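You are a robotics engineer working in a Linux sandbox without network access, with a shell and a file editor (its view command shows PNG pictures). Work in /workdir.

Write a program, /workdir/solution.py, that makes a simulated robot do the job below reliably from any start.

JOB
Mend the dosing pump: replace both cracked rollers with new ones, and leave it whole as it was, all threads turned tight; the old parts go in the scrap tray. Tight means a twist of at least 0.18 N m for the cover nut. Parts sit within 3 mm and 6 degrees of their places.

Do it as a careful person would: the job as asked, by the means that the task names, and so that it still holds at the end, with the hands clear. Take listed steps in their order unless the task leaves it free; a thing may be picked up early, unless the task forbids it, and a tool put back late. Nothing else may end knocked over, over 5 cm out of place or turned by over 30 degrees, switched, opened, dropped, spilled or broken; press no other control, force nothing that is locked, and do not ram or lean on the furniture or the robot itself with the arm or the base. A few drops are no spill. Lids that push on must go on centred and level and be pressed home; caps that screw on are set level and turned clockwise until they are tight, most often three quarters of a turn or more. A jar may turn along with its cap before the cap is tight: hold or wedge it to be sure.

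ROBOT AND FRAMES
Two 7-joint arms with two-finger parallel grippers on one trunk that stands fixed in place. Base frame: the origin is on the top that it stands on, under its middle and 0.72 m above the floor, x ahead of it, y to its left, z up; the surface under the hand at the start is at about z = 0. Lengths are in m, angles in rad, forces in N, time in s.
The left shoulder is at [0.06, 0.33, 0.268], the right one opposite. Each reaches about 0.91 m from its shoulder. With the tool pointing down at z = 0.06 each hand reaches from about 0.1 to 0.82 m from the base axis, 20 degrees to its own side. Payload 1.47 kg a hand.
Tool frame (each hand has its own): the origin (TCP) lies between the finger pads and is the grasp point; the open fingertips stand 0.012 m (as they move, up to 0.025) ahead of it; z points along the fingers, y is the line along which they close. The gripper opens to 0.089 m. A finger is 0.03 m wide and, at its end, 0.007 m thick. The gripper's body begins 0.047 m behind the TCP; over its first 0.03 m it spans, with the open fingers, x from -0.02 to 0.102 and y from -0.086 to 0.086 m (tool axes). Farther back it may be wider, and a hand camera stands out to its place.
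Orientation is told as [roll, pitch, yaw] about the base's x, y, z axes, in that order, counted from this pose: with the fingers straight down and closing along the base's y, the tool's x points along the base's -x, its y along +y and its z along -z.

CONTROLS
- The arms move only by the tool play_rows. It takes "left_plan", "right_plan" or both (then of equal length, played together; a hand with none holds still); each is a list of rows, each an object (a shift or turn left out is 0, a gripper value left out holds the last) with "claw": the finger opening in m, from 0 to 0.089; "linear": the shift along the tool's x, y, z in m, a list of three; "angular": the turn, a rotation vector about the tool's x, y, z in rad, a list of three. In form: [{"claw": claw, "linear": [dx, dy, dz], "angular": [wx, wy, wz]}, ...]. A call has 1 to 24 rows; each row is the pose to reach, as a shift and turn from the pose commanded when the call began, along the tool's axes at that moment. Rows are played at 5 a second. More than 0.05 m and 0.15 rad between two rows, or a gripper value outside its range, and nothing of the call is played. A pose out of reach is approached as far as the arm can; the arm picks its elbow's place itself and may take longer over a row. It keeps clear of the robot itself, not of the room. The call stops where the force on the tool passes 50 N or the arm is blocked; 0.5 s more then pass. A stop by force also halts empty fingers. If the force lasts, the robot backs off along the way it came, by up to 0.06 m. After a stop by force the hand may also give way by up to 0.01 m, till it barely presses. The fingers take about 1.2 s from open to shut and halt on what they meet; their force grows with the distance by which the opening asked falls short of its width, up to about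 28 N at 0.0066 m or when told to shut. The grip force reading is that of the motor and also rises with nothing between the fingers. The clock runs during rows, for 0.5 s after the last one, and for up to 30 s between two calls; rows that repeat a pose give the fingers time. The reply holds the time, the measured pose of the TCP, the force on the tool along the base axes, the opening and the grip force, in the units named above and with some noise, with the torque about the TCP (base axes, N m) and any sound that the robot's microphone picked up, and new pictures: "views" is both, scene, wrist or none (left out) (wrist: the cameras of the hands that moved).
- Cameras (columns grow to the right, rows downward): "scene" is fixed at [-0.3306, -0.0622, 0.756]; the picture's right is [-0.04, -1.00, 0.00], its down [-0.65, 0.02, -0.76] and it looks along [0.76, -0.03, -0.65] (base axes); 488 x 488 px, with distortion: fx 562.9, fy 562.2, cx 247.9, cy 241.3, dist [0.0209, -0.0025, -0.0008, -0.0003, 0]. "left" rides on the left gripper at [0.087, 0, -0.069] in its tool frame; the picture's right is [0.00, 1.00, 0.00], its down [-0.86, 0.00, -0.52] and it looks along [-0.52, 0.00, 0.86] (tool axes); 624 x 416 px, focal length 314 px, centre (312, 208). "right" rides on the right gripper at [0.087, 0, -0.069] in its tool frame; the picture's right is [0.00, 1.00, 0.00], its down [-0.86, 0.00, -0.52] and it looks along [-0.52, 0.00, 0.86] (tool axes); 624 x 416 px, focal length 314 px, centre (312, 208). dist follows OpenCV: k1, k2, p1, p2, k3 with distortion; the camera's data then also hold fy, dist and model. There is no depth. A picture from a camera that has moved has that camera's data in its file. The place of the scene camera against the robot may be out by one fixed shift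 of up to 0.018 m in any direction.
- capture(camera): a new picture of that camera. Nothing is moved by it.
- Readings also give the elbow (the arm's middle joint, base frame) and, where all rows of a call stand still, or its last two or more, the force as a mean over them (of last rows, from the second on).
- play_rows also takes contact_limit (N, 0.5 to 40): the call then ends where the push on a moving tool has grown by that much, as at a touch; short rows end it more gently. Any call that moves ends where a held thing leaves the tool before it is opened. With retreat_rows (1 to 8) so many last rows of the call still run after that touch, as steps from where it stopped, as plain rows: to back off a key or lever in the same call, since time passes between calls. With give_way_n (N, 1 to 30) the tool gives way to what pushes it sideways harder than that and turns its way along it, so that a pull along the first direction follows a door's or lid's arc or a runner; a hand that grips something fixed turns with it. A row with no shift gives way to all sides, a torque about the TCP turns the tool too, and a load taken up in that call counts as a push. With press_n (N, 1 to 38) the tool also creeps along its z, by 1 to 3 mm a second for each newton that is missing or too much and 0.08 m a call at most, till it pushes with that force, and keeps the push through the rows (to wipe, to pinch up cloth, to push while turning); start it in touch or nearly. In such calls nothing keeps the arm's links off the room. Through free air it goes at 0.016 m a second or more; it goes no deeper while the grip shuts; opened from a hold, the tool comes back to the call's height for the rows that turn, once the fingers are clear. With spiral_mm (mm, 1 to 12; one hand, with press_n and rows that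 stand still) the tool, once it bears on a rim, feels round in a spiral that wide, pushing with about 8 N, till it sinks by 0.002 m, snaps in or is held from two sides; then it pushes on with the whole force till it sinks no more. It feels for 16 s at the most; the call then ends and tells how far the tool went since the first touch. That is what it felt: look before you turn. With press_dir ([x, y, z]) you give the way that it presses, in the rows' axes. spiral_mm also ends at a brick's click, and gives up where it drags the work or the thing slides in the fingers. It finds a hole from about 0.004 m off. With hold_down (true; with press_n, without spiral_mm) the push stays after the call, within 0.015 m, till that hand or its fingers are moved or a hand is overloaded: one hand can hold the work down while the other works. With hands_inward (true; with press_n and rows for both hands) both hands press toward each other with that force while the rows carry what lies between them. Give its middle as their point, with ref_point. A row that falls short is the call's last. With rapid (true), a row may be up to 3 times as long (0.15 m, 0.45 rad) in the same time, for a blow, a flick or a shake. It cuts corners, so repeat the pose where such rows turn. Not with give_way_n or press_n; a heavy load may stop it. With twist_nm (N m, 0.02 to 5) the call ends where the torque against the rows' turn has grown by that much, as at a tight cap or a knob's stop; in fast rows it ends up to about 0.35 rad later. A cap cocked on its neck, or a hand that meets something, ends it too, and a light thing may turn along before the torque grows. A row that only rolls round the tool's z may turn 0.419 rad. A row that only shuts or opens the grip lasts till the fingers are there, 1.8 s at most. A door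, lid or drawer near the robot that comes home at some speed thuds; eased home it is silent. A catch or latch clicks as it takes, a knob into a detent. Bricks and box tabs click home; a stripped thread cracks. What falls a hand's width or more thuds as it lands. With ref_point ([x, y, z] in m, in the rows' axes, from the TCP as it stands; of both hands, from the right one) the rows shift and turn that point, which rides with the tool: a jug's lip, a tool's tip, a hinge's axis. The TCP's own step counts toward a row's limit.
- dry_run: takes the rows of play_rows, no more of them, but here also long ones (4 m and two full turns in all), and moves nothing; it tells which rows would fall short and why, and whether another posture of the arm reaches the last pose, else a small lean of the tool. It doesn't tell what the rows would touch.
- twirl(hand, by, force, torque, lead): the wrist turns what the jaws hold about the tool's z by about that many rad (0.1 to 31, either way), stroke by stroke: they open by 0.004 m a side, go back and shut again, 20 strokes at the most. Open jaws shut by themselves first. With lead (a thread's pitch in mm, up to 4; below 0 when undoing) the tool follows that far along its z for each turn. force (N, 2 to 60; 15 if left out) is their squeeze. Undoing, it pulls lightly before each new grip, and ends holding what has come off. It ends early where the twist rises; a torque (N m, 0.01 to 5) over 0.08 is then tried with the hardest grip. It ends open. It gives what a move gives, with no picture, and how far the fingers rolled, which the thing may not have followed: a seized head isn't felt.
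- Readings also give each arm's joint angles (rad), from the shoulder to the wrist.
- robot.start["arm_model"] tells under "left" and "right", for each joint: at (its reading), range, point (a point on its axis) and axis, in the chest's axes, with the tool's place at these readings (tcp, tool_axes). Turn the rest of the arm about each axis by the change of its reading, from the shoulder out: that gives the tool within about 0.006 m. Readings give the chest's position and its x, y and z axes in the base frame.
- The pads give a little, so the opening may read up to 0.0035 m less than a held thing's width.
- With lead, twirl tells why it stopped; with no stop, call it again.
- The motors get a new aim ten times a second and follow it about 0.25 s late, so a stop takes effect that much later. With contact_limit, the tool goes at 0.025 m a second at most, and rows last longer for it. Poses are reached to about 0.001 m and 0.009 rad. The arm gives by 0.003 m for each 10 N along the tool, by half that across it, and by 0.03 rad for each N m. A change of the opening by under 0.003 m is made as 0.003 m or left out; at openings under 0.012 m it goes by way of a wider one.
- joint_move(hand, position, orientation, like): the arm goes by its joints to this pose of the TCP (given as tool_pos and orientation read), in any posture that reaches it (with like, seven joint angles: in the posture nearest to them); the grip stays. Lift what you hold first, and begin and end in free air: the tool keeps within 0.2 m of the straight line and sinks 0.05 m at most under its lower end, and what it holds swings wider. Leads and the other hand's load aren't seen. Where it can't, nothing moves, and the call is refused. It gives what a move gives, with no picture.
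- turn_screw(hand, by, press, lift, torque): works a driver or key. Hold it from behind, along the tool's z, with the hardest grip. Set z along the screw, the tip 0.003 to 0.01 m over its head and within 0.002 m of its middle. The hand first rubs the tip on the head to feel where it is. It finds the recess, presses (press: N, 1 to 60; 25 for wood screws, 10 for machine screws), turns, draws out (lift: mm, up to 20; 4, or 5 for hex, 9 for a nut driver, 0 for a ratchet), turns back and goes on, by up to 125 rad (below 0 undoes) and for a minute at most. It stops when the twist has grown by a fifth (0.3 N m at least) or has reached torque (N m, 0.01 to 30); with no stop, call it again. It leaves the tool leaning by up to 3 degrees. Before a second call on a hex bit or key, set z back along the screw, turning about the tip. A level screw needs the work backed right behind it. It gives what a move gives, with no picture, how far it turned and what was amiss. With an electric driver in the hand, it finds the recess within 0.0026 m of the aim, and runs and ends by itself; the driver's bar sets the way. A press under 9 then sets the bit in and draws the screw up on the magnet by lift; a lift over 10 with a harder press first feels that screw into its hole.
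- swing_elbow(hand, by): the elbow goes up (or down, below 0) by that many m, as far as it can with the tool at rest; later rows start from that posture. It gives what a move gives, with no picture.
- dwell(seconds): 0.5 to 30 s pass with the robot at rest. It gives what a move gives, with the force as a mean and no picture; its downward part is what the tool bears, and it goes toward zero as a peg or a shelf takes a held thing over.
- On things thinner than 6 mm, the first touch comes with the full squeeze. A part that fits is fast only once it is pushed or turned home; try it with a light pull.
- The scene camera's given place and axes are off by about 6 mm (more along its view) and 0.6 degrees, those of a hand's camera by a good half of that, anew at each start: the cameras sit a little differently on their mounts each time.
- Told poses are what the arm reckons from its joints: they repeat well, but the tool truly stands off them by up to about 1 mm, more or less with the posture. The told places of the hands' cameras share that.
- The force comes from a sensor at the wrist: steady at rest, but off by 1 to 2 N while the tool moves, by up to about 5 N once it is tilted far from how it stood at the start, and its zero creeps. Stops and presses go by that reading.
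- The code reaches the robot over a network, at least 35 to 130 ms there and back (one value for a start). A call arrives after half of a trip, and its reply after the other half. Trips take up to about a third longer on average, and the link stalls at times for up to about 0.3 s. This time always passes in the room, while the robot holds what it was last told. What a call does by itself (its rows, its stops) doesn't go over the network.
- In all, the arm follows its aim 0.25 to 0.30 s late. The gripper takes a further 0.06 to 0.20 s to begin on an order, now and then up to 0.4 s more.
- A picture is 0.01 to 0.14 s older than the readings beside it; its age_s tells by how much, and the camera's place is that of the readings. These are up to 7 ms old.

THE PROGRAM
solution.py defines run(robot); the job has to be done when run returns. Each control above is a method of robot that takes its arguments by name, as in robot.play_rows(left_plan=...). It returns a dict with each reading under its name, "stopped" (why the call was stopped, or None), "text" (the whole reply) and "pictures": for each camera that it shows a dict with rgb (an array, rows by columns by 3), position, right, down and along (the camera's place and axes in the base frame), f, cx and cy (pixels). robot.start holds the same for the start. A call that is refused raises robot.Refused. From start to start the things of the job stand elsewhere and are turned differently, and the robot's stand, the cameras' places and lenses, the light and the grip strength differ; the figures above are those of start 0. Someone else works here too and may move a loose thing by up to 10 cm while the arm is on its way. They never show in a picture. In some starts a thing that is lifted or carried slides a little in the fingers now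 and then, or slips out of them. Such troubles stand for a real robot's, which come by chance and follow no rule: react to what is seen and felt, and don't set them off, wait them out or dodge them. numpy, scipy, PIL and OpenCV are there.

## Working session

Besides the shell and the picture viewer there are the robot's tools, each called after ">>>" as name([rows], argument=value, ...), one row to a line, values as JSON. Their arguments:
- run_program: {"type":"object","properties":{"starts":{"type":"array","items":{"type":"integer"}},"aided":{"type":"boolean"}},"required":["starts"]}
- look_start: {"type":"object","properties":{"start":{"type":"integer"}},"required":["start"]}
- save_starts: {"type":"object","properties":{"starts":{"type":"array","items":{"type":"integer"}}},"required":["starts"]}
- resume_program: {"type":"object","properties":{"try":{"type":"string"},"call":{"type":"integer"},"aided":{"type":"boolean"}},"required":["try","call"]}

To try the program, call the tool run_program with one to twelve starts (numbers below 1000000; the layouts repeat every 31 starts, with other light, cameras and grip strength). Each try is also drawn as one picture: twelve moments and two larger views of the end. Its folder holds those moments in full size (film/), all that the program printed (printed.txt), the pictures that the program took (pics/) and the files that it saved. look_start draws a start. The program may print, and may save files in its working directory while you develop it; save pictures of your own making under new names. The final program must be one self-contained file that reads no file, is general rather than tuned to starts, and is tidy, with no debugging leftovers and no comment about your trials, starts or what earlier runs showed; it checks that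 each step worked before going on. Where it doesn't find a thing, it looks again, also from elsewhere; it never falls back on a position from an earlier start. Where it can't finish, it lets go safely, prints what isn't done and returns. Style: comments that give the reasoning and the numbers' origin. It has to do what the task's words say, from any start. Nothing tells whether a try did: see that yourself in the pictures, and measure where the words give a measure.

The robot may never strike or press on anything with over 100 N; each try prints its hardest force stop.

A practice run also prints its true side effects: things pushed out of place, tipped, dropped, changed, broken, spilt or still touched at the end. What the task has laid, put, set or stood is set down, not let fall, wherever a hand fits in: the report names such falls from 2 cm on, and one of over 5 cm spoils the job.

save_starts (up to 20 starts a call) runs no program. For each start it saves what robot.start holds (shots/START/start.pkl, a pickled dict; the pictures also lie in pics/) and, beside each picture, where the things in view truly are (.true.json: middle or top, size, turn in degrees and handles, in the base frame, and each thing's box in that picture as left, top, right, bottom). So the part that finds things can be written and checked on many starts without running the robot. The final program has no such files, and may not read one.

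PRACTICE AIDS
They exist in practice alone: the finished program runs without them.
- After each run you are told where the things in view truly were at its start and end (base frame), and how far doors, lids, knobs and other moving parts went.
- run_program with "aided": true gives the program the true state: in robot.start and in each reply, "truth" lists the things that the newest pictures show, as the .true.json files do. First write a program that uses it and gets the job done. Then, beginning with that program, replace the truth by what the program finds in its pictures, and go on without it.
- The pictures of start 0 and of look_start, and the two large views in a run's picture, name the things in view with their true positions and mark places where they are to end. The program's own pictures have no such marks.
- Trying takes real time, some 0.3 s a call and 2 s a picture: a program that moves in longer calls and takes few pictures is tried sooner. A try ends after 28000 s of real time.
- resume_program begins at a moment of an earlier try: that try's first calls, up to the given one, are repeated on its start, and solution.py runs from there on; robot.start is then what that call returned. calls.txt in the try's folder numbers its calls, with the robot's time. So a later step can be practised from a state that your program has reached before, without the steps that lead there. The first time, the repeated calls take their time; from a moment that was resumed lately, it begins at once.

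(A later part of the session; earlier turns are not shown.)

>>> run_program(starts=[228,218,250,251,253,254,255,256,258,260,261,262], aided=true)

```text
start 228: the program ran to its end; ended at 587 s after 396 calls; force stops 0; side effects: none; picture: runs/031_start228/film.png
truly, at the start (base frame, m): pump tube middle [0.26, -0.25, 0.063], turned -90.0 degrees; roller middle [0.333, -0.108, 0.015], turned 141.0 degrees; roller middle [0.377, -0.197, 0.015], turned -63.0 degrees; rotor bar middle [0.272, -0.25, 0.082], turned -90.0 degrees; pump cover middle [0.262, -0.25, 0.088], turned -90.0 degrees; rotor cap middle [0.272, -0.25, 0.094], turned -90.0 degrees; cover nut middle [0.262, -0.188, 0.118], turned -90.0 degrees; cover nut middle [0.262, -0.312, 0.118], turned -90.0 degrees; cracked roller middle [0.272, -0.229, 0.065], turned -90.0 degrees; cracked roller middle [0.272, -0.271, 0.065], turned -90.0 degrees; scrap top [0.162, -0.064, 0.007], turned 90.0 degrees; leaflet middle [0.544, -0.031, 0.133], turned -87.0 degrees; scrap screen middle [0.348, -0.542, 0.017], turned 1.0 degrees
truly, at the end (base frame, m): pump tube middle [0.26, -0.25, 0.063], turned -90.0 degrees; roller middle [0.272, -0.27, 0.065], turned 42.0 degrees; roller middle [0.272, -0.229, 0.065], turned -164.0 degrees; rotor bar middle [0.105, -0.272, 0.005], turned 148.0 degrees; pump cover middle [0.275, 0.129, 0.04], turned -60.0 degrees; rotor cap middle [0.316, 0.009, 0.01], turned -80.0 degrees; cover nut middle [0.295, -0.051, 0.012], turned 146.0 degrees; cover nut middle [0.37, -0.026, 0.012], turned -171.0 degrees; cracked roller middle [0.161, -0.064, 0.019], turned -89.0 degrees; cracked roller middle [0.162, -0.094, 0.019], turned -90.0 degrees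; scrap top [0.162, -0.064, 0.007], turned 90.0 degrees; pump barrel middle [0.375, 0.56, 0.049], turned -90.0 degrees; spring middle [0.3, 0.555, 0.028], turned -90.0 degrees; spring middle [0.235, 0.56, 0.028], turned -90.0 degrees; scrap screen middle [0.348, -0.542, 0.017], turned 1.0 degrees; pump lid middle [0.35, 0.675, 0.019], turned -94.0 degrees
Trying again: the rotor bar slipped out of the fingers
Trying again: the right arm has no way there
Trying again: the right arm has no way there
Trying again: the right arm has no way there
Stopped: the right arm has no way there
Not done: fit rotor bar, fit rotor cap, fit cover, fit nut, fit nut
calls 396 dry 162 robot 587 s wall 409 s

start 218: the program ran to its end; ended at 436 s after 211 calls; force stops 0; side effects: dp worn was dropped, not set down; picture: runs/031_start218/film.png
truly, at the start (base frame, m): pump tube middle [0.16, -0.1, 0.063], turned -90.0 degrees; roller middle [0.003, -0.145, 0.012], turned -178.0 degrees; roller middle [0.285, -0.092, 0.015], turned 172.0 degrees; rotor bar middle [0.172, -0.1, 0.082], turned -90.0 degrees; pump cover middle [0.162, -0.1, 0.088], turned -90.0 degrees; cover nut middle [0.162, -0.038, 0.118], turned -90.0 degrees; cover nut middle [0.162, -0.162, 0.118], turned -90.0 degrees; scrap top [0.087, 0.162, 0.007], turned -54.0 degrees; leaflet middle [0.502, 0.056, 0.133], turned -94.0 degrees; scrap screen middle [0.248, -0.392, 0.017], turned 1.0 degrees; scrap screen middle [0.25, -0.553, 0.017], turned -1.0 degrees
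truly, at the end (base frame, m): pump tube middle [0.16, -0.1, 0.063], turned -90.0 degrees; roller middle [0.003, -0.145, 0.012], turned -178.0 degrees; roller middle [0.285, -0.092, 0.015], turned 172.0 degrees; rotor bar middle [0.356, -0.204, 0.005], turned -90.0 degrees; pump cover middle [0.279, 0.106, 0.04], turned -105.0 degrees; rotor cap middle [0.151, 0.05, 0.01], turned -20.0 degrees; cover nut middle [0.291, -0.194, 0.012], turned 26.0 degrees; cover nut middle [0.305, -0.038, 0.012], turned 161.0 degrees; cracked roller middle [0.255, 0.03, 0.012], turned -112.0 degrees; cracked roller middle [0.172, -0.121, 0.065], turned -90.0 degrees; scrap top [0.087, 0.162, 0.007], turned -54.0 degrees; scrap screen middle [0.25, -0.553, 0.017], turned -1.0 degrees; leaflet middle [0.459, -0.82, 0.133], turned -90.0 degrees
Trying again: the nut slipped out of the fingers
Trying again: the cracked roller slipped out of the fingers
Trying again: the fingers cannot get at the cracked roller
Trying again: the fingers cannot get at the cracked roller
Trying again: the fingers cannot get at the cracked roller
Stopped: the fingers cannot get at the cracked roller
Not done: discard cracked roller, discard cracked roller, fit new roller, fit new roller, fit rotor bar, fit rotor cap, fit cover, fit nut, fit nut
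calls 211 dry 39 robot 436 s wall 266 s

start 250: the program ran to its end; ended at 760 s after 403 calls; force stops 0; side effects: none; picture: runs/031_start250/film.png
truly, at the start (base frame, m): pump tube middle [0.26, -0.15, 0.063], turned -90.0 degrees; roller middle [0.179, -0.009, 0.015], turned 63.0 degrees; roller middle [0.24, 0.106, 0.015], turned -109.0 degrees; rotor bar middle [0.272, -0.15, 0.082], turned -90.0 degrees; pump cover middle [0.262, -0.15, 0.088], turned -90.0 degrees; rotor cap middle [0.272, -0.15, 0.094], turned -90.0 degrees; cover nut middle [0.262, -0.088, 0.118], turned -90.0 degrees; cover nut middle [0.262, -0.212, 0.118], turned -90.0 degrees; cracked roller middle [0.272, -0.129, 0.065], turned -90.0 degrees; cracked roller middle [0.272, -0.171, 0.065], turned -90.0 degrees; scrap top [0.255, 0.24, 0.007], turned -90.0 degrees; leaflet middle [0.553, -0.011, 0.133], turned -87.0 degrees; scrap tray middle [0.255, 0.24, 0.018], turned -90.0 degrees; scrap screen middle [0.348, -0.442, 0.017], turned 1.0 degrees
truly, at the end (base frame, m): pump tube middle [0.261, -0.15, 0.063], turned -90.0 degrees; roller middle [0.272, -0.129, 0.065], turned -69.0 degrees; roller middle [0.272, -0.17, 0.065], turned -149.0 degrees; rotor bar middle [0.272, -0.15, 0.082], turned -90.0 degrees; pump cover middle [0.261, -0.15, 0.088], turned -90.0 degrees; rotor cap middle [0.272, -0.15, 0.094], turned 27.0 degrees; cover nut middle [0.262, -0.088, 0.118], turned -129.0 degrees; cover nut middle [0.262, -0.212, 0.118], turned 14.0 degrees; cracked roller middle [0.276, 0.24, 0.019], turned -30.0 degrees; cracked roller middle [0.277, 0.209, 0.019], turned -90.0 degrees; scrap top [0.255, 0.24, 0.007], turned -90.0 degrees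; scrap screen middle [0.348, -0.442, 0.017], turned 1.0 degrees; leaflet middle [0.553, -0.011, 0.133], turned -87.0 degrees; scrap screen middle [0.35, -0.603, 0.017], turned -1.0 degrees; rinse arm middle [0.257, -0.565, 0.014], turned -90.0 degrees; wash arm middle [0.193, -0.56, 0.016], turned -90.0 degrees
Trying again: the rotor cap slipped out of the fingers
The pump is mended.
calls 403 dry 52 robot 760 s wall 466 s

start 251: the program ran to its end; ended at 188 s after 103 calls; force stops 0; side effects: none; picture: runs/031_start251/film.png
truly, at the start (base frame, m): pump tube middle [0.361, -0.205, 0.063], turned -45.0 degrees; roller middle [0.29, -0.052, 0.015], turned -97.0 degrees; roller middle [0.25, -0.173, 0.015], turned -2.0 degrees; rotor bar middle [0.369, -0.197, 0.082], turned -45.0 degrees; pump cover middle [0.362, -0.204, 0.088], turned -45.0 degrees; rotor cap middle [0.369, -0.197, 0.094], turned -45.0 degrees; cover nut middle [0.318, -0.16, 0.118], turned -45.0 degrees; cover nut middle [0.406, -0.247, 0.118], turned -45.0 degrees; cracked roller middle [0.355, -0.182, 0.065], turned -45.0 degrees; cracked roller middle [0.384, -0.211, 0.065], turned -45.0 degrees; scrap top [0.192, -0.004, 0.007], turned -35.0 degrees; leaflet middle [0.461, 0.093, 0.133], turned -43.0 degrees; scrap screen middle [0.629, -0.349, 0.017], turned 46.0 degrees; scrap tray middle [0.192, -0.004, 0.018], turned -35.0 degrees; wash arm middle [0.603, -0.542, 0.016], turned -45.0 degrees; rinse arm middle [0.652, -0.501, 0.014], turned -45.0 degrees
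truly, at the end (base frame, m): pump tube middle [0.361, -0.205, 0.063], turned -45.0 degrees; roller middle [0.29, -0.052, 0.015], turned -97.0 degrees; roller middle [0.25, -0.173, 0.015], turned -2.0 degrees; rotor bar middle [0.369, -0.197, 0.082], turned -45.0 degrees; pump cover middle [0.362, -0.204, 0.088], turned -45.0 degrees; rotor cap middle [0.369, -0.197, 0.094], turned -45.0 degrees; cover nut middle [0.196, -0.206, 0.009], turned -100.0 degrees; cover nut middle [0.406, -0.247, 0.118], turned -45.0 degrees; cracked roller middle [0.355, -0.182, 0.065], turned -45.0 degrees; cracked roller middle [0.384, -0.211, 0.065], turned -45.0 degrees; scrap top [0.192, -0.004, 0.007], turned -35.0 degrees; scrap tray middle [0.192, -0.004, 0.018], turned -35.0 degrees
Trying again: the nut slipped out of the fingers
Trying again: row 10 steps farther than a row can; nothing moved
Trying again: row 10 steps farther than a row can; nothing moved
Trying again: row 10 steps farther than a row can; nothing moved
Stopped: row 10 steps farther than a row can; nothing moved
Not done: remove nut, remove nut, remove cover, remove rotor cap, remove rotor bar, discard cracked roller, discard cracked roller, fit new roller, fit new roller, fit ro
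calls 103 dry 21 robot 188 s wall 110 s

start 253: the program ran to its end; ended at 1392 s after 659 calls; force stops 0; side effects: none; picture: runs/031_start253/film.png
truly, at the start (base frame, m): pump tube middle [0.361, -0.276, 0.063], turned -45.0 degrees; roller middle [0.287, -0.137, 0.015], turned -172.0 degrees; roller middle [0.251, -0.206, 0.015], turned 178.0 degrees; rotor bar middle [0.369, -0.267, 0.082], turned -45.0 degrees; pump cover middle [0.362, -0.274, 0.088], turned -45.0 degrees; rotor cap middle [0.369, -0.267, 0.094], turned -45.0 degrees; cover nut middle [0.318, -0.231, 0.118], turned -45.0 degrees; cover nut middle [0.406, -0.318, 0.118], turned -45.0 degrees; cracked roller middle [0.355, -0.253, 0.065], turned -45.0 degrees; cracked roller middle [0.384, -0.282, 0.065], turned -45.0 degrees; leaflet middle [0.464, 0.0, 0.133], turned -47.0 degrees; wash arm middle [0.603, -0.613, 0.016], turned -45.0 degrees; scrap screen middle [0.629, -0.42, 0.017], turned 46.0 degrees; rinse arm middle [0.652, -0.571, 0.014], turned -45.0 degrees
truly, at the end (base frame, m): pump tube middle [0.361, -0.276, 0.063], turned -45.0 degrees; roller middle [0.431, -0.577, 0.012], turned -165.0 degrees; roller middle [0.251, -0.206, 0.015], turned 178.0 degrees; rotor bar middle [0.23, -0.035, 0.008], turned 0.0 degrees; pump cover middle [0.299, -0.486, 0.037], turned -30.0 degrees; rotor cap middle [0.514, -0.28, 0.01], turned 20.0 degrees; cover nut middle [0.335, -0.09, 0.012], turned 126.0 degrees; cover nut middle [0.231, -0.099, 0.012], turned -93.0 degrees; cracked roller middle [0.11, -0.139, 0.019], turned 30.0 degrees; cracked roller middle [0.139, -0.13, 0.019], turned 30.0 degrees; scrap top [0.116, -0.163, 0.007], turned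 16.0 degrees; scrap tray middle [0.116, -0.163, 0.018], turned 16.0 degrees; scrap screen middle [0.629, -0.42, 0.017], turned 46.0 degrees; leaflet middle [0.464, 0.0, 0.133], turned -47.0 degrees
Trying again: the new roller slipped out of the fingers
Trying again: the fingers closed to 0.0 mm, which is not the new roller
Trying again: the new roller is not to be seen
Trying again: the new roller is not to be seen
Stopped: the new roller is not to be seen
Not done: fit new roller, fit new roller, fit rotor bar, fit rotor cap, fit cover, fit nut, fit nut
calls 659 dry 167 robot 1392 s wall 959 s

start 254: the simulator could not run this start; take another

start 255: the program ran to its end; ended at 745 s after 430 calls; force stops 0; side effects: none; picture: runs/031_start255/film.png
truly, at the start (base frame, m): pump tube middle [0.26, -0.15, 0.063], turned -90.0 degrees; roller middle [0.12, -0.066, 0.012], turned 179.0 degrees; rotor bar middle [0.272, -0.15, 0.082], turned -90.0 degrees; pump cover middle [0.262, -0.15, 0.088], turned -90.0 degrees; rotor cap middle [0.272, -0.15, 0.094], turned -90.0 degrees; cover nut middle [0.262, -0.088, 0.118], turned -90.0 degrees; cover nut middle [0.262, -0.212, 0.118], turned -90.0 degrees; cracked roller middle [0.272, -0.171, 0.065], turned -90.0 degrees; scrap top [0.182, 0.193, 0.007], turned 14.0 degrees; scrap screen middle [0.348, -0.442, 0.017], turned 1.0 degrees; leaflet middle [0.577, -0.049, 0.133], turned -82.0 degrees; rinse arm middle [0.257, -0.565, 0.014], turned -90.0 degrees; scrap tray middle [0.182, 0.193, 0.018], turned 14.0 degrees; scrap screen middle [0.35, -0.603, 0.017], turned -1.0 degrees
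truly, at the end (base frame, m): pump tube middle [0.26, -0.15, 0.063], turned -90.0 degrees; roller middle [0.272, -0.13, 0.065], turned -108.0 degrees; roller middle [0.272, -0.17, 0.065], turned 167.0 degrees; rotor bar middle [0.272, -0.15, 0.082], turned -90.0 degrees; pump cover middle [0.263, -0.15, 0.088], turned -90.0 degrees; rotor cap middle [0.272, -0.15, 0.094], turned 129.0 degrees; cover nut middle [0.262, -0.088, 0.118], turned -174.0 degrees; cover nut middle [0.262, -0.212, 0.118], turned 12.0 degrees; cracked roller middle [0.187, 0.17, 0.019], turned -63.0 degrees; cracked roller middle [0.192, 0.149, 0.019], turned -105.0 degrees; scrap top [0.182, 0.193, 0.007], turned 14.0 degrees; scrap screen middle [0.348, -0.442, 0.017], turned 1.0 degrees; leaflet middle [0.577, -0.049, 0.133], turned -82.0 degrees; scrap screen middle [0.35, -0.603, 0.017], turned -1.0 degrees; rinse arm middle [0.257, -0.565, 0.014], turned -90.0 degrees; wash arm middle [0.193, -0.56, 0.016], turned -90.0 degrees
Trying again: the nut slipped out of the fingers
The pump is mended.
calls 430 dry 56 robot 745 s wall 472 s

start 256: the program ran to its end; ended at 887 s after 352 calls; force stops 0; side effects: none; picture: runs/031_start256/film.png
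truly, at the start (base frame, m): pump tube middle [0.26, -0.15, 0.063], turned -90.0 degrees; roller middle [0.153, -0.254, 0.012], turned 38.0 degrees; roller middle [0.237, 0.023, 0.015], turned -152.0 degrees; rotor bar middle [0.272, -0.15, 0.082], turned -90.0 degrees; pump cover middle [0.262, -0.15, 0.088], turned -90.0 degrees; rotor cap middle [0.272, -0.15, 0.094], turned -90.0 degrees; cover nut middle [0.262, -0.088, 0.118], turned -90.0 degrees; cover nut middle [0.262, -0.212, 0.118], turned -90.0 degrees; cracked roller middle [0.272, -0.129, 0.065], turned -90.0 degrees; cracked roller middle [0.272, -0.171, 0.065], turned -90.0 degrees; scrap top [0.255, 0.24, 0.007], turned -90.0 degrees; leaflet middle [0.607, -0.031, 0.133], turned -88.0 degrees; scrap screen middle [0.348, -0.442, 0.017], turned 1.0 degrees; scrap tray middle [0.255, 0.24, 0.018], turned -90.0 degrees
truly, at the end (base frame, m): pump tube middle [0.26, -0.15, 0.063], turned -90.0 degrees; roller middle [0.236, -0.157, 0.063], turned -178.0 degrees; roller middle [0.272, -0.129, 0.065], turned 167.0 degrees; rotor bar middle [0.3, 0.045, 0.008], turned -75.0 degrees; pump cover middle [0.324, 0.435, 0.037], turned 0.0 degrees; rotor cap middle [0.19, -0.02, 0.01], turned -100.0 degrees; cover nut middle [0.19, 0.071, 0.012], turned -152.0 degrees; cover nut middle [0.395, -0.19, 0.012], turned 135.0 degrees; cracked roller middle [0.278, 0.24, 0.019], turned -9.0 degrees; cracked roller middle [0.277, 0.21, 0.019], turned -11.0 degrees; scrap top [0.255, 0.24, 0.007], turned -90.0 degrees; spring middle [0.3, 0.655, 0.028], turned -90.0 degrees; scrap screen middle [0.35, -0.603, 0.017], turned -1.0 degrees; rinse arm middle [0.257, -0.565, 0.014], turned -90.0 degrees; wash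 arm middle [0.193, -0.56, 0.016], turned -90.0 degrees; scrap screen middle [0.348, -0.442, 0.017], turned 1.0 degrees
Trying again: the rotor cap slipped out of the fingers
Trying again: the cracked roller slipped out of the fingers
Trying again: the new roller slipped out of the fingers
Trying again: the fingers cannot get at the new roller
Trying again: the fingers cannot get at the new roller
Trying again: the fingers cannot get at the new roller
Stopped: the fingers cannot get at the new roller
Not done: fit new roller, fit rotor bar, fit rotor cap, fit cover, fit nut, fit nut
calls 352 dry 73 robot 887 s wall 765 s

start 258: the program ran to its end; ended at 561 s after 323 calls; force stops 0; side effects: none; picture: runs/031_start258/film.png
truly, at the start (base frame, m): pump tube middle [0.15, 0.04, 0.063], turned 180.0 degrees; roller middle [0.32, 0.072, 0.015], turned -143.0 degrees; roller middle [0.313, 0.015, 0.015], turned -7.0 degrees; rotor bar middle [0.15, 0.028, 0.082], turned 180.0 degrees; pump cover middle [0.15, 0.038, 0.088], turned 180.0 degrees; rotor cap middle [0.15, 0.028, 0.094], turned 180.0 degrees; cover nut middle [0.212, 0.038, 0.118], turned 180.0 degrees; cover nut middle [0.088, 0.038, 0.118], turned 180.0 degrees; cracked roller middle [0.17, 0.028, 0.065], turned 180.0 degrees; cracked roller middle [0.129, 0.028, 0.065], turned 180.0 degrees; scrap top [0.54, 0.045, 0.007], turned 180.0 degrees; leaflet middle [0.367, -0.268, 0.134], turned 163.0 degrees; scrap tray middle [0.54, 0.045, 0.018], turned 180.0 degrees
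truly, at the end (base frame, m): pump tube middle [0.15, 0.04, 0.063], turned 180.0 degrees; roller middle [0.17, 0.028, 0.065], turned -103.0 degrees; roller middle [0.13, 0.028, 0.065], turned 43.0 degrees; rotor bar middle [0.268, -0.021, 0.008], turned -158.0 degrees; pump cover middle [0.325, 0.21, 0.037], turned -180.0 degrees; rotor cap middle [0.381, 0.059, 0.01], turned -89.0 degrees; cover nut middle [0.285, -0.045, 0.012], turned 7.0 degrees; cover nut middle [0.354, -0.034, 0.012], turned -103.0 degrees; cracked roller middle [0.54, 0.045, 0.019], turned 30.0 degrees; cracked roller middle [0.511, 0.045, 0.019], turned -180.0 degrees; scrap top [0.54, 0.045, 0.007], turned 180.0 degrees; leaflet middle [0.367, -0.268, 0.134], turned 163.0 degrees
Trying again: the nut slipped out of the fingers
Trying again: the rotor cap slipped out of the fingers
Trying again: the rotor bar slipped out of the fingers
Trying again: the right arm has no way there
Trying again: the right arm has no way there
Trying again: the right arm has no way there
Stopped: the right arm has no way there
Not done: fit rotor bar, fit rotor cap, fit cover, fit nut, fit nut
calls 323 dry 61 robot 561 s wall 370 s

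start 260: the program ran to its end; ended at 733 s after 269 calls; force stops 0; side effects: none; picture: runs/031_start260/film.png
truly, at the start (base frame, m): pump tube middle [0.21, -0.2, 0.063], turned -90.0 degrees; roller middle [0.358, -0.171, 0.015], turned 77.0 degrees; roller middle [0.101, -0.142, 0.012], turned 112.0 degrees; rotor bar middle [0.222, -0.2, 0.082], turned -90.0 degrees; pump cover middle [0.212, -0.2, 0.088], turned -90.0 degrees; rotor cap middle [0.222, -0.2, 0.094], turned -90.0 degrees; cover nut middle [0.212, -0.138, 0.118], turned -90.0 degrees; cover nut middle [0.212, -0.262, 0.118], turned -90.0 degrees; cracked roller middle [0.222, -0.179, 0.065], turned -90.0 degrees; scrap top [0.146, 0.055, 0.007], turned 86.0 degrees; leaflet middle [0.536, -0.01, 0.133], turned -90.0 degrees; scrap screen middle [0.298, -0.492, 0.017], turned 1.0 degrees; scrap screen middle [0.3, -0.653, 0.017], turned -1.0 degrees; scrap tray middle [0.146, 0.055, 0.018], turned 86.0 degrees
truly, at the end (base frame, m): pump tube middle [0.21, -0.2, 0.063], turned -90.0 degrees; roller middle [0.222, -0.22, 0.065], turned 39.0 degrees; roller middle [0.222, -0.18, 0.065], turned -148.0 degrees; rotor bar middle [0.222, -0.2, 0.082], turned -89.0 degrees; pump cover middle [0.306, -0.02, 0.04], turned -90.0 degrees; rotor cap middle [0.242, -0.195, 0.06], turned -156.0 degrees; cover nut middle [0.155, -0.065, 0.012], turned 50.0 degrees; cover nut middle [0.28, 0.11, 0.012], turned 172.0 degrees; cracked roller middle [0.146, 0.055, 0.019], turned -87.0 degrees; cracked roller middle [0.144, 0.025, 0.019], turned -90.0 degrees; scrap top [0.146, 0.055, 0.007], turned 86.0 degrees; pump barrel middle [0.325, 0.61, 0.049], turned -90.0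 degrees; spring middle [0.25, 0.605, 0.028], turned -90.0 degrees; scrap screen middle [0.3, -0.653, 0.017], turned -1.0 degrees; scrap screen middle [0.298, -0.492, 0.017], turned 1.0 degrees; pump lid middle [0.3, 0.725, 0.019], turned -94.0 degrees
Trying again: the rotor cap slipped out of the fingers
Trying again: the fingers cannot get at the rotor cap
Trying again: the fingers cannot get at the rotor cap
Trying again: the fingers cannot get at the rotor cap
Stopped: the fingers cannot get at the rotor cap
Not done: fit rotor cap, fit cover, fit nut, fit nut
calls 269 dry 44 robot 733 s wall 696 s

start 261: the program ran to its end; ended at 915 s after 511 calls; force stops 0; side effects: none; picture: runs/031_start261/film.png
truly, at the start (base frame, m): pump tube middle [0.26, -0.15, 0.063], turned -90.0 degrees; roller middle [0.366, -0.216, 0.015], turned -20.0 degrees; roller middle [0.226, 0.122, 0.015], turned -76.0 degrees; rotor bar middle [0.272, -0.15, 0.082], turned -90.0 degrees; pump cover middle [0.262, -0.15, 0.088], turned -90.0 degrees; rotor cap middle [0.272, -0.15, 0.094], turned -90.0 degrees; cover nut middle [0.262, -0.088, 0.118], turned -90.0 degrees; cover nut middle [0.262, -0.212, 0.118], turned -90.0 degrees; cracked roller middle [0.272, -0.129, 0.065], turned -90.0 degrees; cracked roller middle [0.272, -0.171, 0.065], turned -90.0 degrees; scrap top [0.255, 0.24, 0.007], turned -90.0 degrees; leaflet middle [0.581, 0.041, 0.133], turned -84.0 degrees; scrap tray middle [0.255, 0.24, 0.018], turned -90.0 degrees; scrap screen middle [0.348, -0.442, 0.017], turned 1.0 degrees
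truly, at the end (base frame, m): pump tube middle [0.26, -0.15, 0.063], turned -90.0 degrees; roller middle [0.272, -0.17, 0.065], turned -107.0 degrees; roller middle [0.272, -0.129, 0.065], turned -75.0 degrees; rotor bar middle [0.272, -0.15, 0.082], turned -90.0 degrees; pump cover middle [0.262, -0.15, 0.088], turned -90.0 degrees; rotor cap middle [0.272, -0.15, 0.094], turned -90.0 degrees; cover nut middle [0.262, -0.088, 0.118], turned -61.0 degrees; cover nut middle [0.262, -0.212, 0.118], turned 97.0 degrees; cracked roller middle [0.277, 0.242, 0.016], turned -90.0 degrees; cracked roller middle [0.275, 0.21, 0.019], turned -90.0 degrees; scrap top [0.255, 0.24, 0.007], turned -90.0 degrees; scrap screen middle [0.348, -0.442, 0.017], turned 1.0 degrees; scrap screen middle [0.35, -0.603, 0.017], turned -1.0 degrees; rinse arm middle [0.257, -0.565, 0.014], turned -90.0 degrees; wash arm middle [0.193, -0.56, 0.016], turned -90.0 degrees
Trying again: the cover slipped out of the fingers
Trying again: the cracked roller slipped out of the fingers
Trying again: the new roller slipped out of the fingers
Trying again: the nut slipped out of the fingers
Trying again: the left arm cannot get to [0.357 0.118 0.025]
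The pump is mended.
calls 511 dry 90 robot 915 s wall 585 s

start 262: the program ran to its end; ended at 418 s after 204 calls; force stops 0; side effects: dp worn was dropped, not set down; picture: runs/031_start262/film.png
truly, at the start (base frame, m): pump tube middle [0.21, -0.2, 0.063], turned -90.0 degrees; roller middle [0.169, -0.309, 0.015], turned -89.0 degrees; roller middle [0.153, -0.013, 0.015], turned -16.0 degrees; rotor bar middle [0.222, -0.2, 0.082], turned -90.0 degrees; pump cover middle [0.212, -0.2, 0.088], turned -90.0 degrees; rotor cap middle [0.222, -0.2, 0.094], turned -90.0 degrees; cover nut middle [0.212, -0.138, 0.118], turned -90.0 degrees; cover nut middle [0.212, -0.262, 0.118], turned -90.0 degrees; cracked roller middle [0.222, -0.179, 0.065], turned -90.0 degrees; cracked roller middle [0.222, -0.221, 0.065], turned -90.0 degrees; scrap top [0.176, 0.137, 0.007], turned -14.0 degrees; leaflet middle [0.527, -0.065, 0.133], turned -81.0 degrees; scrap screen middle [0.298, -0.492, 0.017], turned 1.0 degrees; scrap tray middle [0.176, 0.137, 0.018], turned -14.0 degrees
truly, at the end (base frame, m): pump tube middle [0.21, -0.2, 0.063], turned -90.0 degrees; roller middle [0.169, -0.309, 0.015], turned -89.0 degrees; roller middle [0.153, -0.013, 0.015], turned -16.0 degrees; rotor bar middle [0.325, 0.18, 0.008], turned 0.0 degrees; pump cover middle [0.29, -0.016, 0.04], turned -105.0 degrees; rotor cap middle [0.155, -0.074, 0.01], turned -120.0 degrees; cover nut middle [0.345, -0.2, 0.012], turned 111.0 degrees; cover nut middle [0.31, 0.115, 0.012], turned 157.0 degrees; cracked roller middle [0.17, 0.113, 0.019], turned -59.0 degrees; cracked roller middle [0.168, -0.096, 0.012], turned -48.0 degrees; scrap top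 [0.176, 0.137, 0.007], turned -14.0 degrees; pump barrel middle [0.325, 0.61, 0.049], turned -90.0 degrees; scrap screen middle [0.3, -0.653, 0.017], turned -1.0 degrees; scrap screen middle [0.298, -0.492, 0.017], turned 1.0 degrees; rinse arm middle [0.207, -0.615, 0.014], turned -90.0 degrees; pump lid middle [0.3, 0.725, 0.019], turned -94.0 degrees
Trying again: the cracked roller slipped out of the fingers
Trying again: the fingers cannot get at the cracked roller
Trying again: the fingers cannot get at the cracked roller
Trying again: the fingers cannot get at the cracked roller
Stopped: the fingers cannot get at the cracked roller
Not done: discard cracked roller, fit new roller, fit new roller, fit rotor bar, fit rotor cap, fit cover, fit nut, fit nut
calls 204 dry 36 robot 418 s wall 253 s
```

```bash
cd /workdir && ls && wc -l dev/*.py && ls runs | tail -20 && cat build.sh
```

```text
build.sh
dev
dev_016
dev_017
dev_023
dev_027
dev_028
dset.py
ed.py
geo.py
lay.py
mont.py
pics
pm.py
pv.py
runs
shots
show.py
solution.py
start0
t1.py
t2.py
t20.py
t21.py
t22.py
t23.py
t24.out
t24.py
t25.py
t3.py
t4.py
t5.py
t6.py
t_cal.py
t_col.py
t_find.py
t_hand.py
t_lib.py
t_pump.py
tab.py
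v
   116 dev/astray.py
   193 dev/bench.py
    38 dev/data.py
   126 dev/debug.py
     2 dev/drop.py
    16 dev/e1.py
    27 dev/e2.py
    46 dev/e3.py
    31 dev/e4.py
    19 dev/e5.py
    21 dev/e6.py
    13 dev/e7.py
    23 dev/e8.py
  1004 dev/flow.py
    25 dev/guard.py
    15 dev/head.py
    58 dev/lib0.py
     1 dev/lim.py
   254 dev/motion.py
   121 dev/parts.py
   206 dev/vision.py
  2355 total
028_start228
028_start233
028_start235
028_start238
028_start243
028_start246
028_start247
029_start238
030_start238
031_start218
031_start228
031_start250
031_start251
031_start253
031_start255
031_start256
031_start258
031_start260
031_start261
031_start262
#!/bin/bash
# build.sh [clean] [extra.py]
cd /workdir
if [ "$1" = clean ]; then cat dev/{head,motion,vision,parts,astray,bench,flow}.py > solution.py
else cat dev/{head,motion,vision,parts,astray,bench,flow}.py $1 dev/debug.py > solution.py; fi
python3 -c "exec(open('solution.py').read())" && wc -l solution.py
```

```bash
cd /workdir && cat dev/head.py dev/motion.py
```

```text
"""Mends the dosing pump: strips it, scraps the two cracked rollers, fits new ones and builds it up again.

One hand does the work and the other keeps out of its way. Places come from the working hand's camera,
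whose mount is measured on the pump itself; sizes are those of the pump's parts and of the gripper.
Lengths are in m and in the base frame unless said otherwise.
"""
import re
from contextlib import suppress
from itertools import islice, product
from typing import NamedTuple

import cv2
import numpy as np
from scipy.optimize import least_squares
from scipy.spatial.transform import Rotation as Rot


# ---------------------------------------------------------------- the arms

WRIST_END = 2.8  # the last joint goes to 3.05 rad either way


class Failure(Exception):
    """A step that did not work and that its caller may try again or give up."""


class NoWay(Failure):
    """The arm cannot get to any of the poses asked."""


def wrap(a):
    return (a + np.pi) % (2 * np.pi) - np.pi


def unit(angle):
    return np.array([np.cos(angle), np.sin(angle)])


def at(xy, z):
    return np.array([xy[0], xy[1], z], float)


UPRIGHT = np.diag([-1.0, 1.0, -1.0])  # the tool's axes at zero roll, pitch and yaw


class Pose(NamedTuple):
    """A place of the TCP with an orientation as the robot tells it."""

    place: np.ndarray
    yaw: float
    pitch: float = 0.0
    roll: float = 0.0

    @classmethod
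    def of(cls, place, axes):
        return cls(place, *Rot.from_matrix(axes @ UPRIGHT).as_euler("xyz")[::-1])

    @property
    def axes(self):
        """The tool's axes, as columns."""
        return Rot.from_euler("xyz", [self.roll, self.pitch, self.yaw]).as_matrix() @ UPRIGHT

    def moved_to(self, place):
        return self._replace(place=place)

    def at_height(self, z):
        return self.moved_to(at(self.place, z))

    def backed(self, distance):
        return self.moved_to(self.place - distance * self.axes[:, 2])


class Arm:
    """One arm, moved by absolute poses."""

    def __init__(self, robot, side):
        self.robot, self.side = robot, side
        self.sign = 1 if side == "left" else -1
        self.shoulder = np.array(robot.start["arm_model"][side]["point"][0][:2], float)
        self.reply = robot.start
        self.gains, self.mount = None, np.zeros(6)  # of its camera: white balance and the error of its told pose
        self.heard = ""
        self.forget_aim()

    def read(self, name):
        return np.array(self.reply[self.side + "_" + name], float)

    @property
    def pose(self):
        return Pose(self.read("tool_pos"), *self.read("orientation")[::-1])

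    @property
    def aimed(self):
        """The commanded pose, from which rows count."""
        return Pose.of(self.aim, self.aim_axes)

    @property
    def width(self):
        return float(self.read("grip_width"))

    @property
    def joints(self):
        return self.read("joint angles")

    @property
    def wrist(self):
        """The last joint's angle, mirrored for the right arm; it grows with the yaw."""
        return self.sign * float(self.joints[6])

    def forget_aim(self):
        """No reply tells the commanded pose; after a stop it is the measured one."""
        self.aim, self.aim_axes, self.samples = self.pose.place, self.pose.axes, 1

    def bearing(self, p):
        return np.arctan2(p[1] - self.shoulder[1], p[0] - self.shoulder[0])

    def wrist_for(self, pose):
        """The last joint's angle (mirrored for the right arm) in this pose, with the elbow up."""
        return wrap(pose.yaw - self.bearing(pose.place) - np.pi)

    def with_wrist(self, place, wrist):
        """The upright pose at a place that has the last joint at this angle."""
        return Pose(place, wrap(self.bearing(place) + np.pi + wrist))

    def within_reach(self, pose):
        """The pose, drawn toward the shoulder if the arm would have to be stretched for it.

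        By the arm's model, upper arm and forearm span 0.65 m from a height of 0.268 m,
        and the wrist lies 0.25 m behind the TCP and 0.076 m to the shoulder's side of it.
        """
        wrist = pose.backed(0.25).place
        most = 0.076 + np.sqrt(max(0.635 ** 2 - (wrist[2] - 0.268) ** 2, 0))
        excess = max(np.linalg.norm(wrist[:2] - self.shoulder) - most, 0)
        return pose.moved_to(pose.place - at(unit(self.bearing(pose.place)) * excess, 0))

    def mend_posture(self, drift=0.7):
        """Over many moves the elbow drifts sideways and down; up, it is clear of the room and the wrist keeps its range."""
        try:
            if abs(self.joints[2]) > 2:  # it has been parked flipped
                self.repose(self.aim)
            elif self.joints[3] < 0.45:  # the elbow is stretched at 0.4 rad, and beyond that it bends the wrong way
                self.repose(self.aim - at(0.08 * unit(self.bearing(self.aim)), 0))
            elif abs(self.joints[2]) > drift:
                self.reply = self.robot.swing_elbow(hand=self.side, by=0.15)
                self.forget_aim()
        except self.robot.Refused:
            pass  # the posture stays, and each move is tried dry before it is made

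    def repose(self, place, flipped=False):
        """Goes to a place by the joints, elbow up and wrist in mid-range.

        With the first and third joints half round (flipped), the hand is the same but the shoulder bulges the other way.
        """
        bearing = float(self.bearing(place))
        like = [min(bearing + np.pi, 3.0), 0.3, -3.0] if flipped else [bearing, 0.0, 0.0]
        self.reply = self.robot.joint_move(hand=self.side, position=place.tolist(), like=like + [1.7, 0.0, 1.7, 0.0],
                                           orientation=[0.0, 0.0, wrap(bearing + np.pi)])
        self.forget_aim()

    def rows_to(self, poses, claw=None):
        """Rows for these poses; turns of more than half a round stay continuous."""
        rows, before = [], np.zeros(3)
        for pose in poses:
            turn = Rot.from_matrix(self.aim_axes.T @ pose.axes).as_rotvec()
            size = np.linalg.norm(turn)
            if size > 1e-6:
                turn = min((turn * (1 + k * 2 * np.pi / size) for k in (0, -1, 1)),
                           key=lambda t: np.linalg.norm(t - before))
            before = turn
            rows.append({"linear": (self.aim_axes.T @ (pose.place - self.aim)).tolist(), "angular": turn.tolist()})
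            if claw is not None:
                rows[-1]["claw"] = float(np.clip(claw, 0, 0.089))
        return rows

    def path(self, stops, step, turn_step):
        """Poses along straight lines through the stops. The hand turns the way round that the last joint allows."""
        here, angles = self.aim, np.array(self.aimed[1:])
        wrist = self.wrist + wrap(self.wrist_for(self.aimed) - self.wrist)
        poses = []
        for stop in stops:
            change = self.wrist_for(stop) - wrist
            if abs(wrap(change)) < 0.3:  # near the joint's end a small turn must not become a whole round
                change = wrap(change)
            yaw = angles[0] + change + wrap(self.bearing(stop.place) - self.bearing(here))
            shift, turn = stop.place - here, np.array([yaw, stop.pitch, stop.roll]) - angles
            count = int(max(1, np.ceil(np.linalg.norm(shift) / step), np.ceil(np.linalg.norm(turn) / turn_step)))
            poses += [Pose(here + shift * k / count, *(angles + turn * k / count)) for k in range(1, count + 1)]
            here, angles, wrist = stop.place, angles + turn, wrist + change
        return poses

    def short_rows(self, rows):
        """The numbers (from 1) of the rows that the arm could not follow; nothing moves."""
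        try:
            text = self.robot.dry_run(**{self.side + "_plan": rows})["text"]
        except self.robot.Refused:
            return [1]
        listed = re.search(r"fall short: rows? ([^(]*)", text)
        return [int(n) for n in re.findall(r"\d+", listed.group(1))] if listed else []

    def trial(self, stops):
        """Whether the arm could follow these stops from where it is, and whether it would get to the last."""
        for step in (0.05, 0.1, 0.2, 0.5):  # as finely as the 24 rows of a call allow
            poses = self.path(stops, step, 5 * step)
            if len(poses) <= 24:
                break
        short = self.short_rows(self.rows_to(poses))
        return not short, len(poses) not in short

    def send(self, rows, **options):
        self.reply = self.robot.play_rows(**{self.side + "_plan": rows}, **options)
        self.heard += " ".join(re.findall(r"heard:.*", self.reply["text"]))
        return self.reply["stopped"]

    def play(self, poses, claw=None, **options):
        """One call. Returns why it stopped, or None."""
        self.send(self.rows_to(poses, claw), **options)
        short = "out of reach" in self.reply["text"]
        if self.reply["stopped"] or short or "press_n" in options:
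            self.forget_aim()
        else:
            # Each pose is missed by a new 0.4 mm or so: the mean miss is the error of our own aim.
            self.aim, self.aim_axes = poses[-1].place, poses[-1].axes
            self.samples = min(self.samples + 1, 5)
            self.aim = self.aim + (self.pose.place - self.aim) / self.samples
            miss = Rot.from_matrix(self.pose.axes @ self.aim_axes.T).as_rotvec()
            self.aim_axes = Rot.from_rotvec(miss / self.samples).as_matrix() @ self.aim_axes
        if short:
            raise NoWay("the %s arm cannot get to %s" % (self.side, np.round(poses[-1].place, 3)))
        return self.reply["stopped"]

    def follow(self, stops, claw=None, step=0.035, **options):
        poses = self.path(stops, step, 0.14)
        for k in range(0, len(poses), 24):
            stopped = self.play(poses[k:k + 24], claw, **options)
            if stopped:
                return stopped
        return None

    def grip(self, width):
        """Sets the opening with the hand at rest."""
        self.send([{"claw": float(np.clip(width, 0, 0.089))}])
        return self.width

    def press(self, force, rows, **options):
        """Pushes along the fingers with that force for so many rows."""
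        self.send([{}] * rows, press_n=force, **options)
        self.forget_aim()

    @staticmethod
    def roll_rows(angle, lead, step):
        angles = np.linspace(0, angle, max(1, int(np.ceil(abs(angle) / step))) + 1)[1:].tolist()
        return [{"angular": [0, 0, a], "linear": [0, 0, lead * a / (2 * np.pi)]} for a in angles]

    def roll(self, angle, lead=0.0, **options):
        """Turns clockwise about the fingers' axis and follows a thread of that lead. Returns the angle made."""
        rows, wrist = self.roll_rows(angle, lead, 0.41), self.wrist
        if self.send(rows, **options) or "out of reach" in self.reply["text"]:
            self.forget_aim()
            return wrist - self.wrist
        self.aim = self.aim + self.aim_axes @ rows[-1]["linear"]
        self.aim_axes = self.aim_axes @ Rot.from_rotvec(rows[-1]["angular"]).as_matrix()
        return angle

    def free_roll(self, way):
        """How far the hand could roll from here, clockwise for way 1, before the wrist ends or the robot is in the way."""
        angle = way * max(WRIST_END + way * self.wrist, 0.01)
        rows = self.roll_rows(angle, 0.0, 0.25)
        short = self.short_rows(rows)
        return angle * max(min(short) - 2, 0) / len(rows) if short else angle
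```

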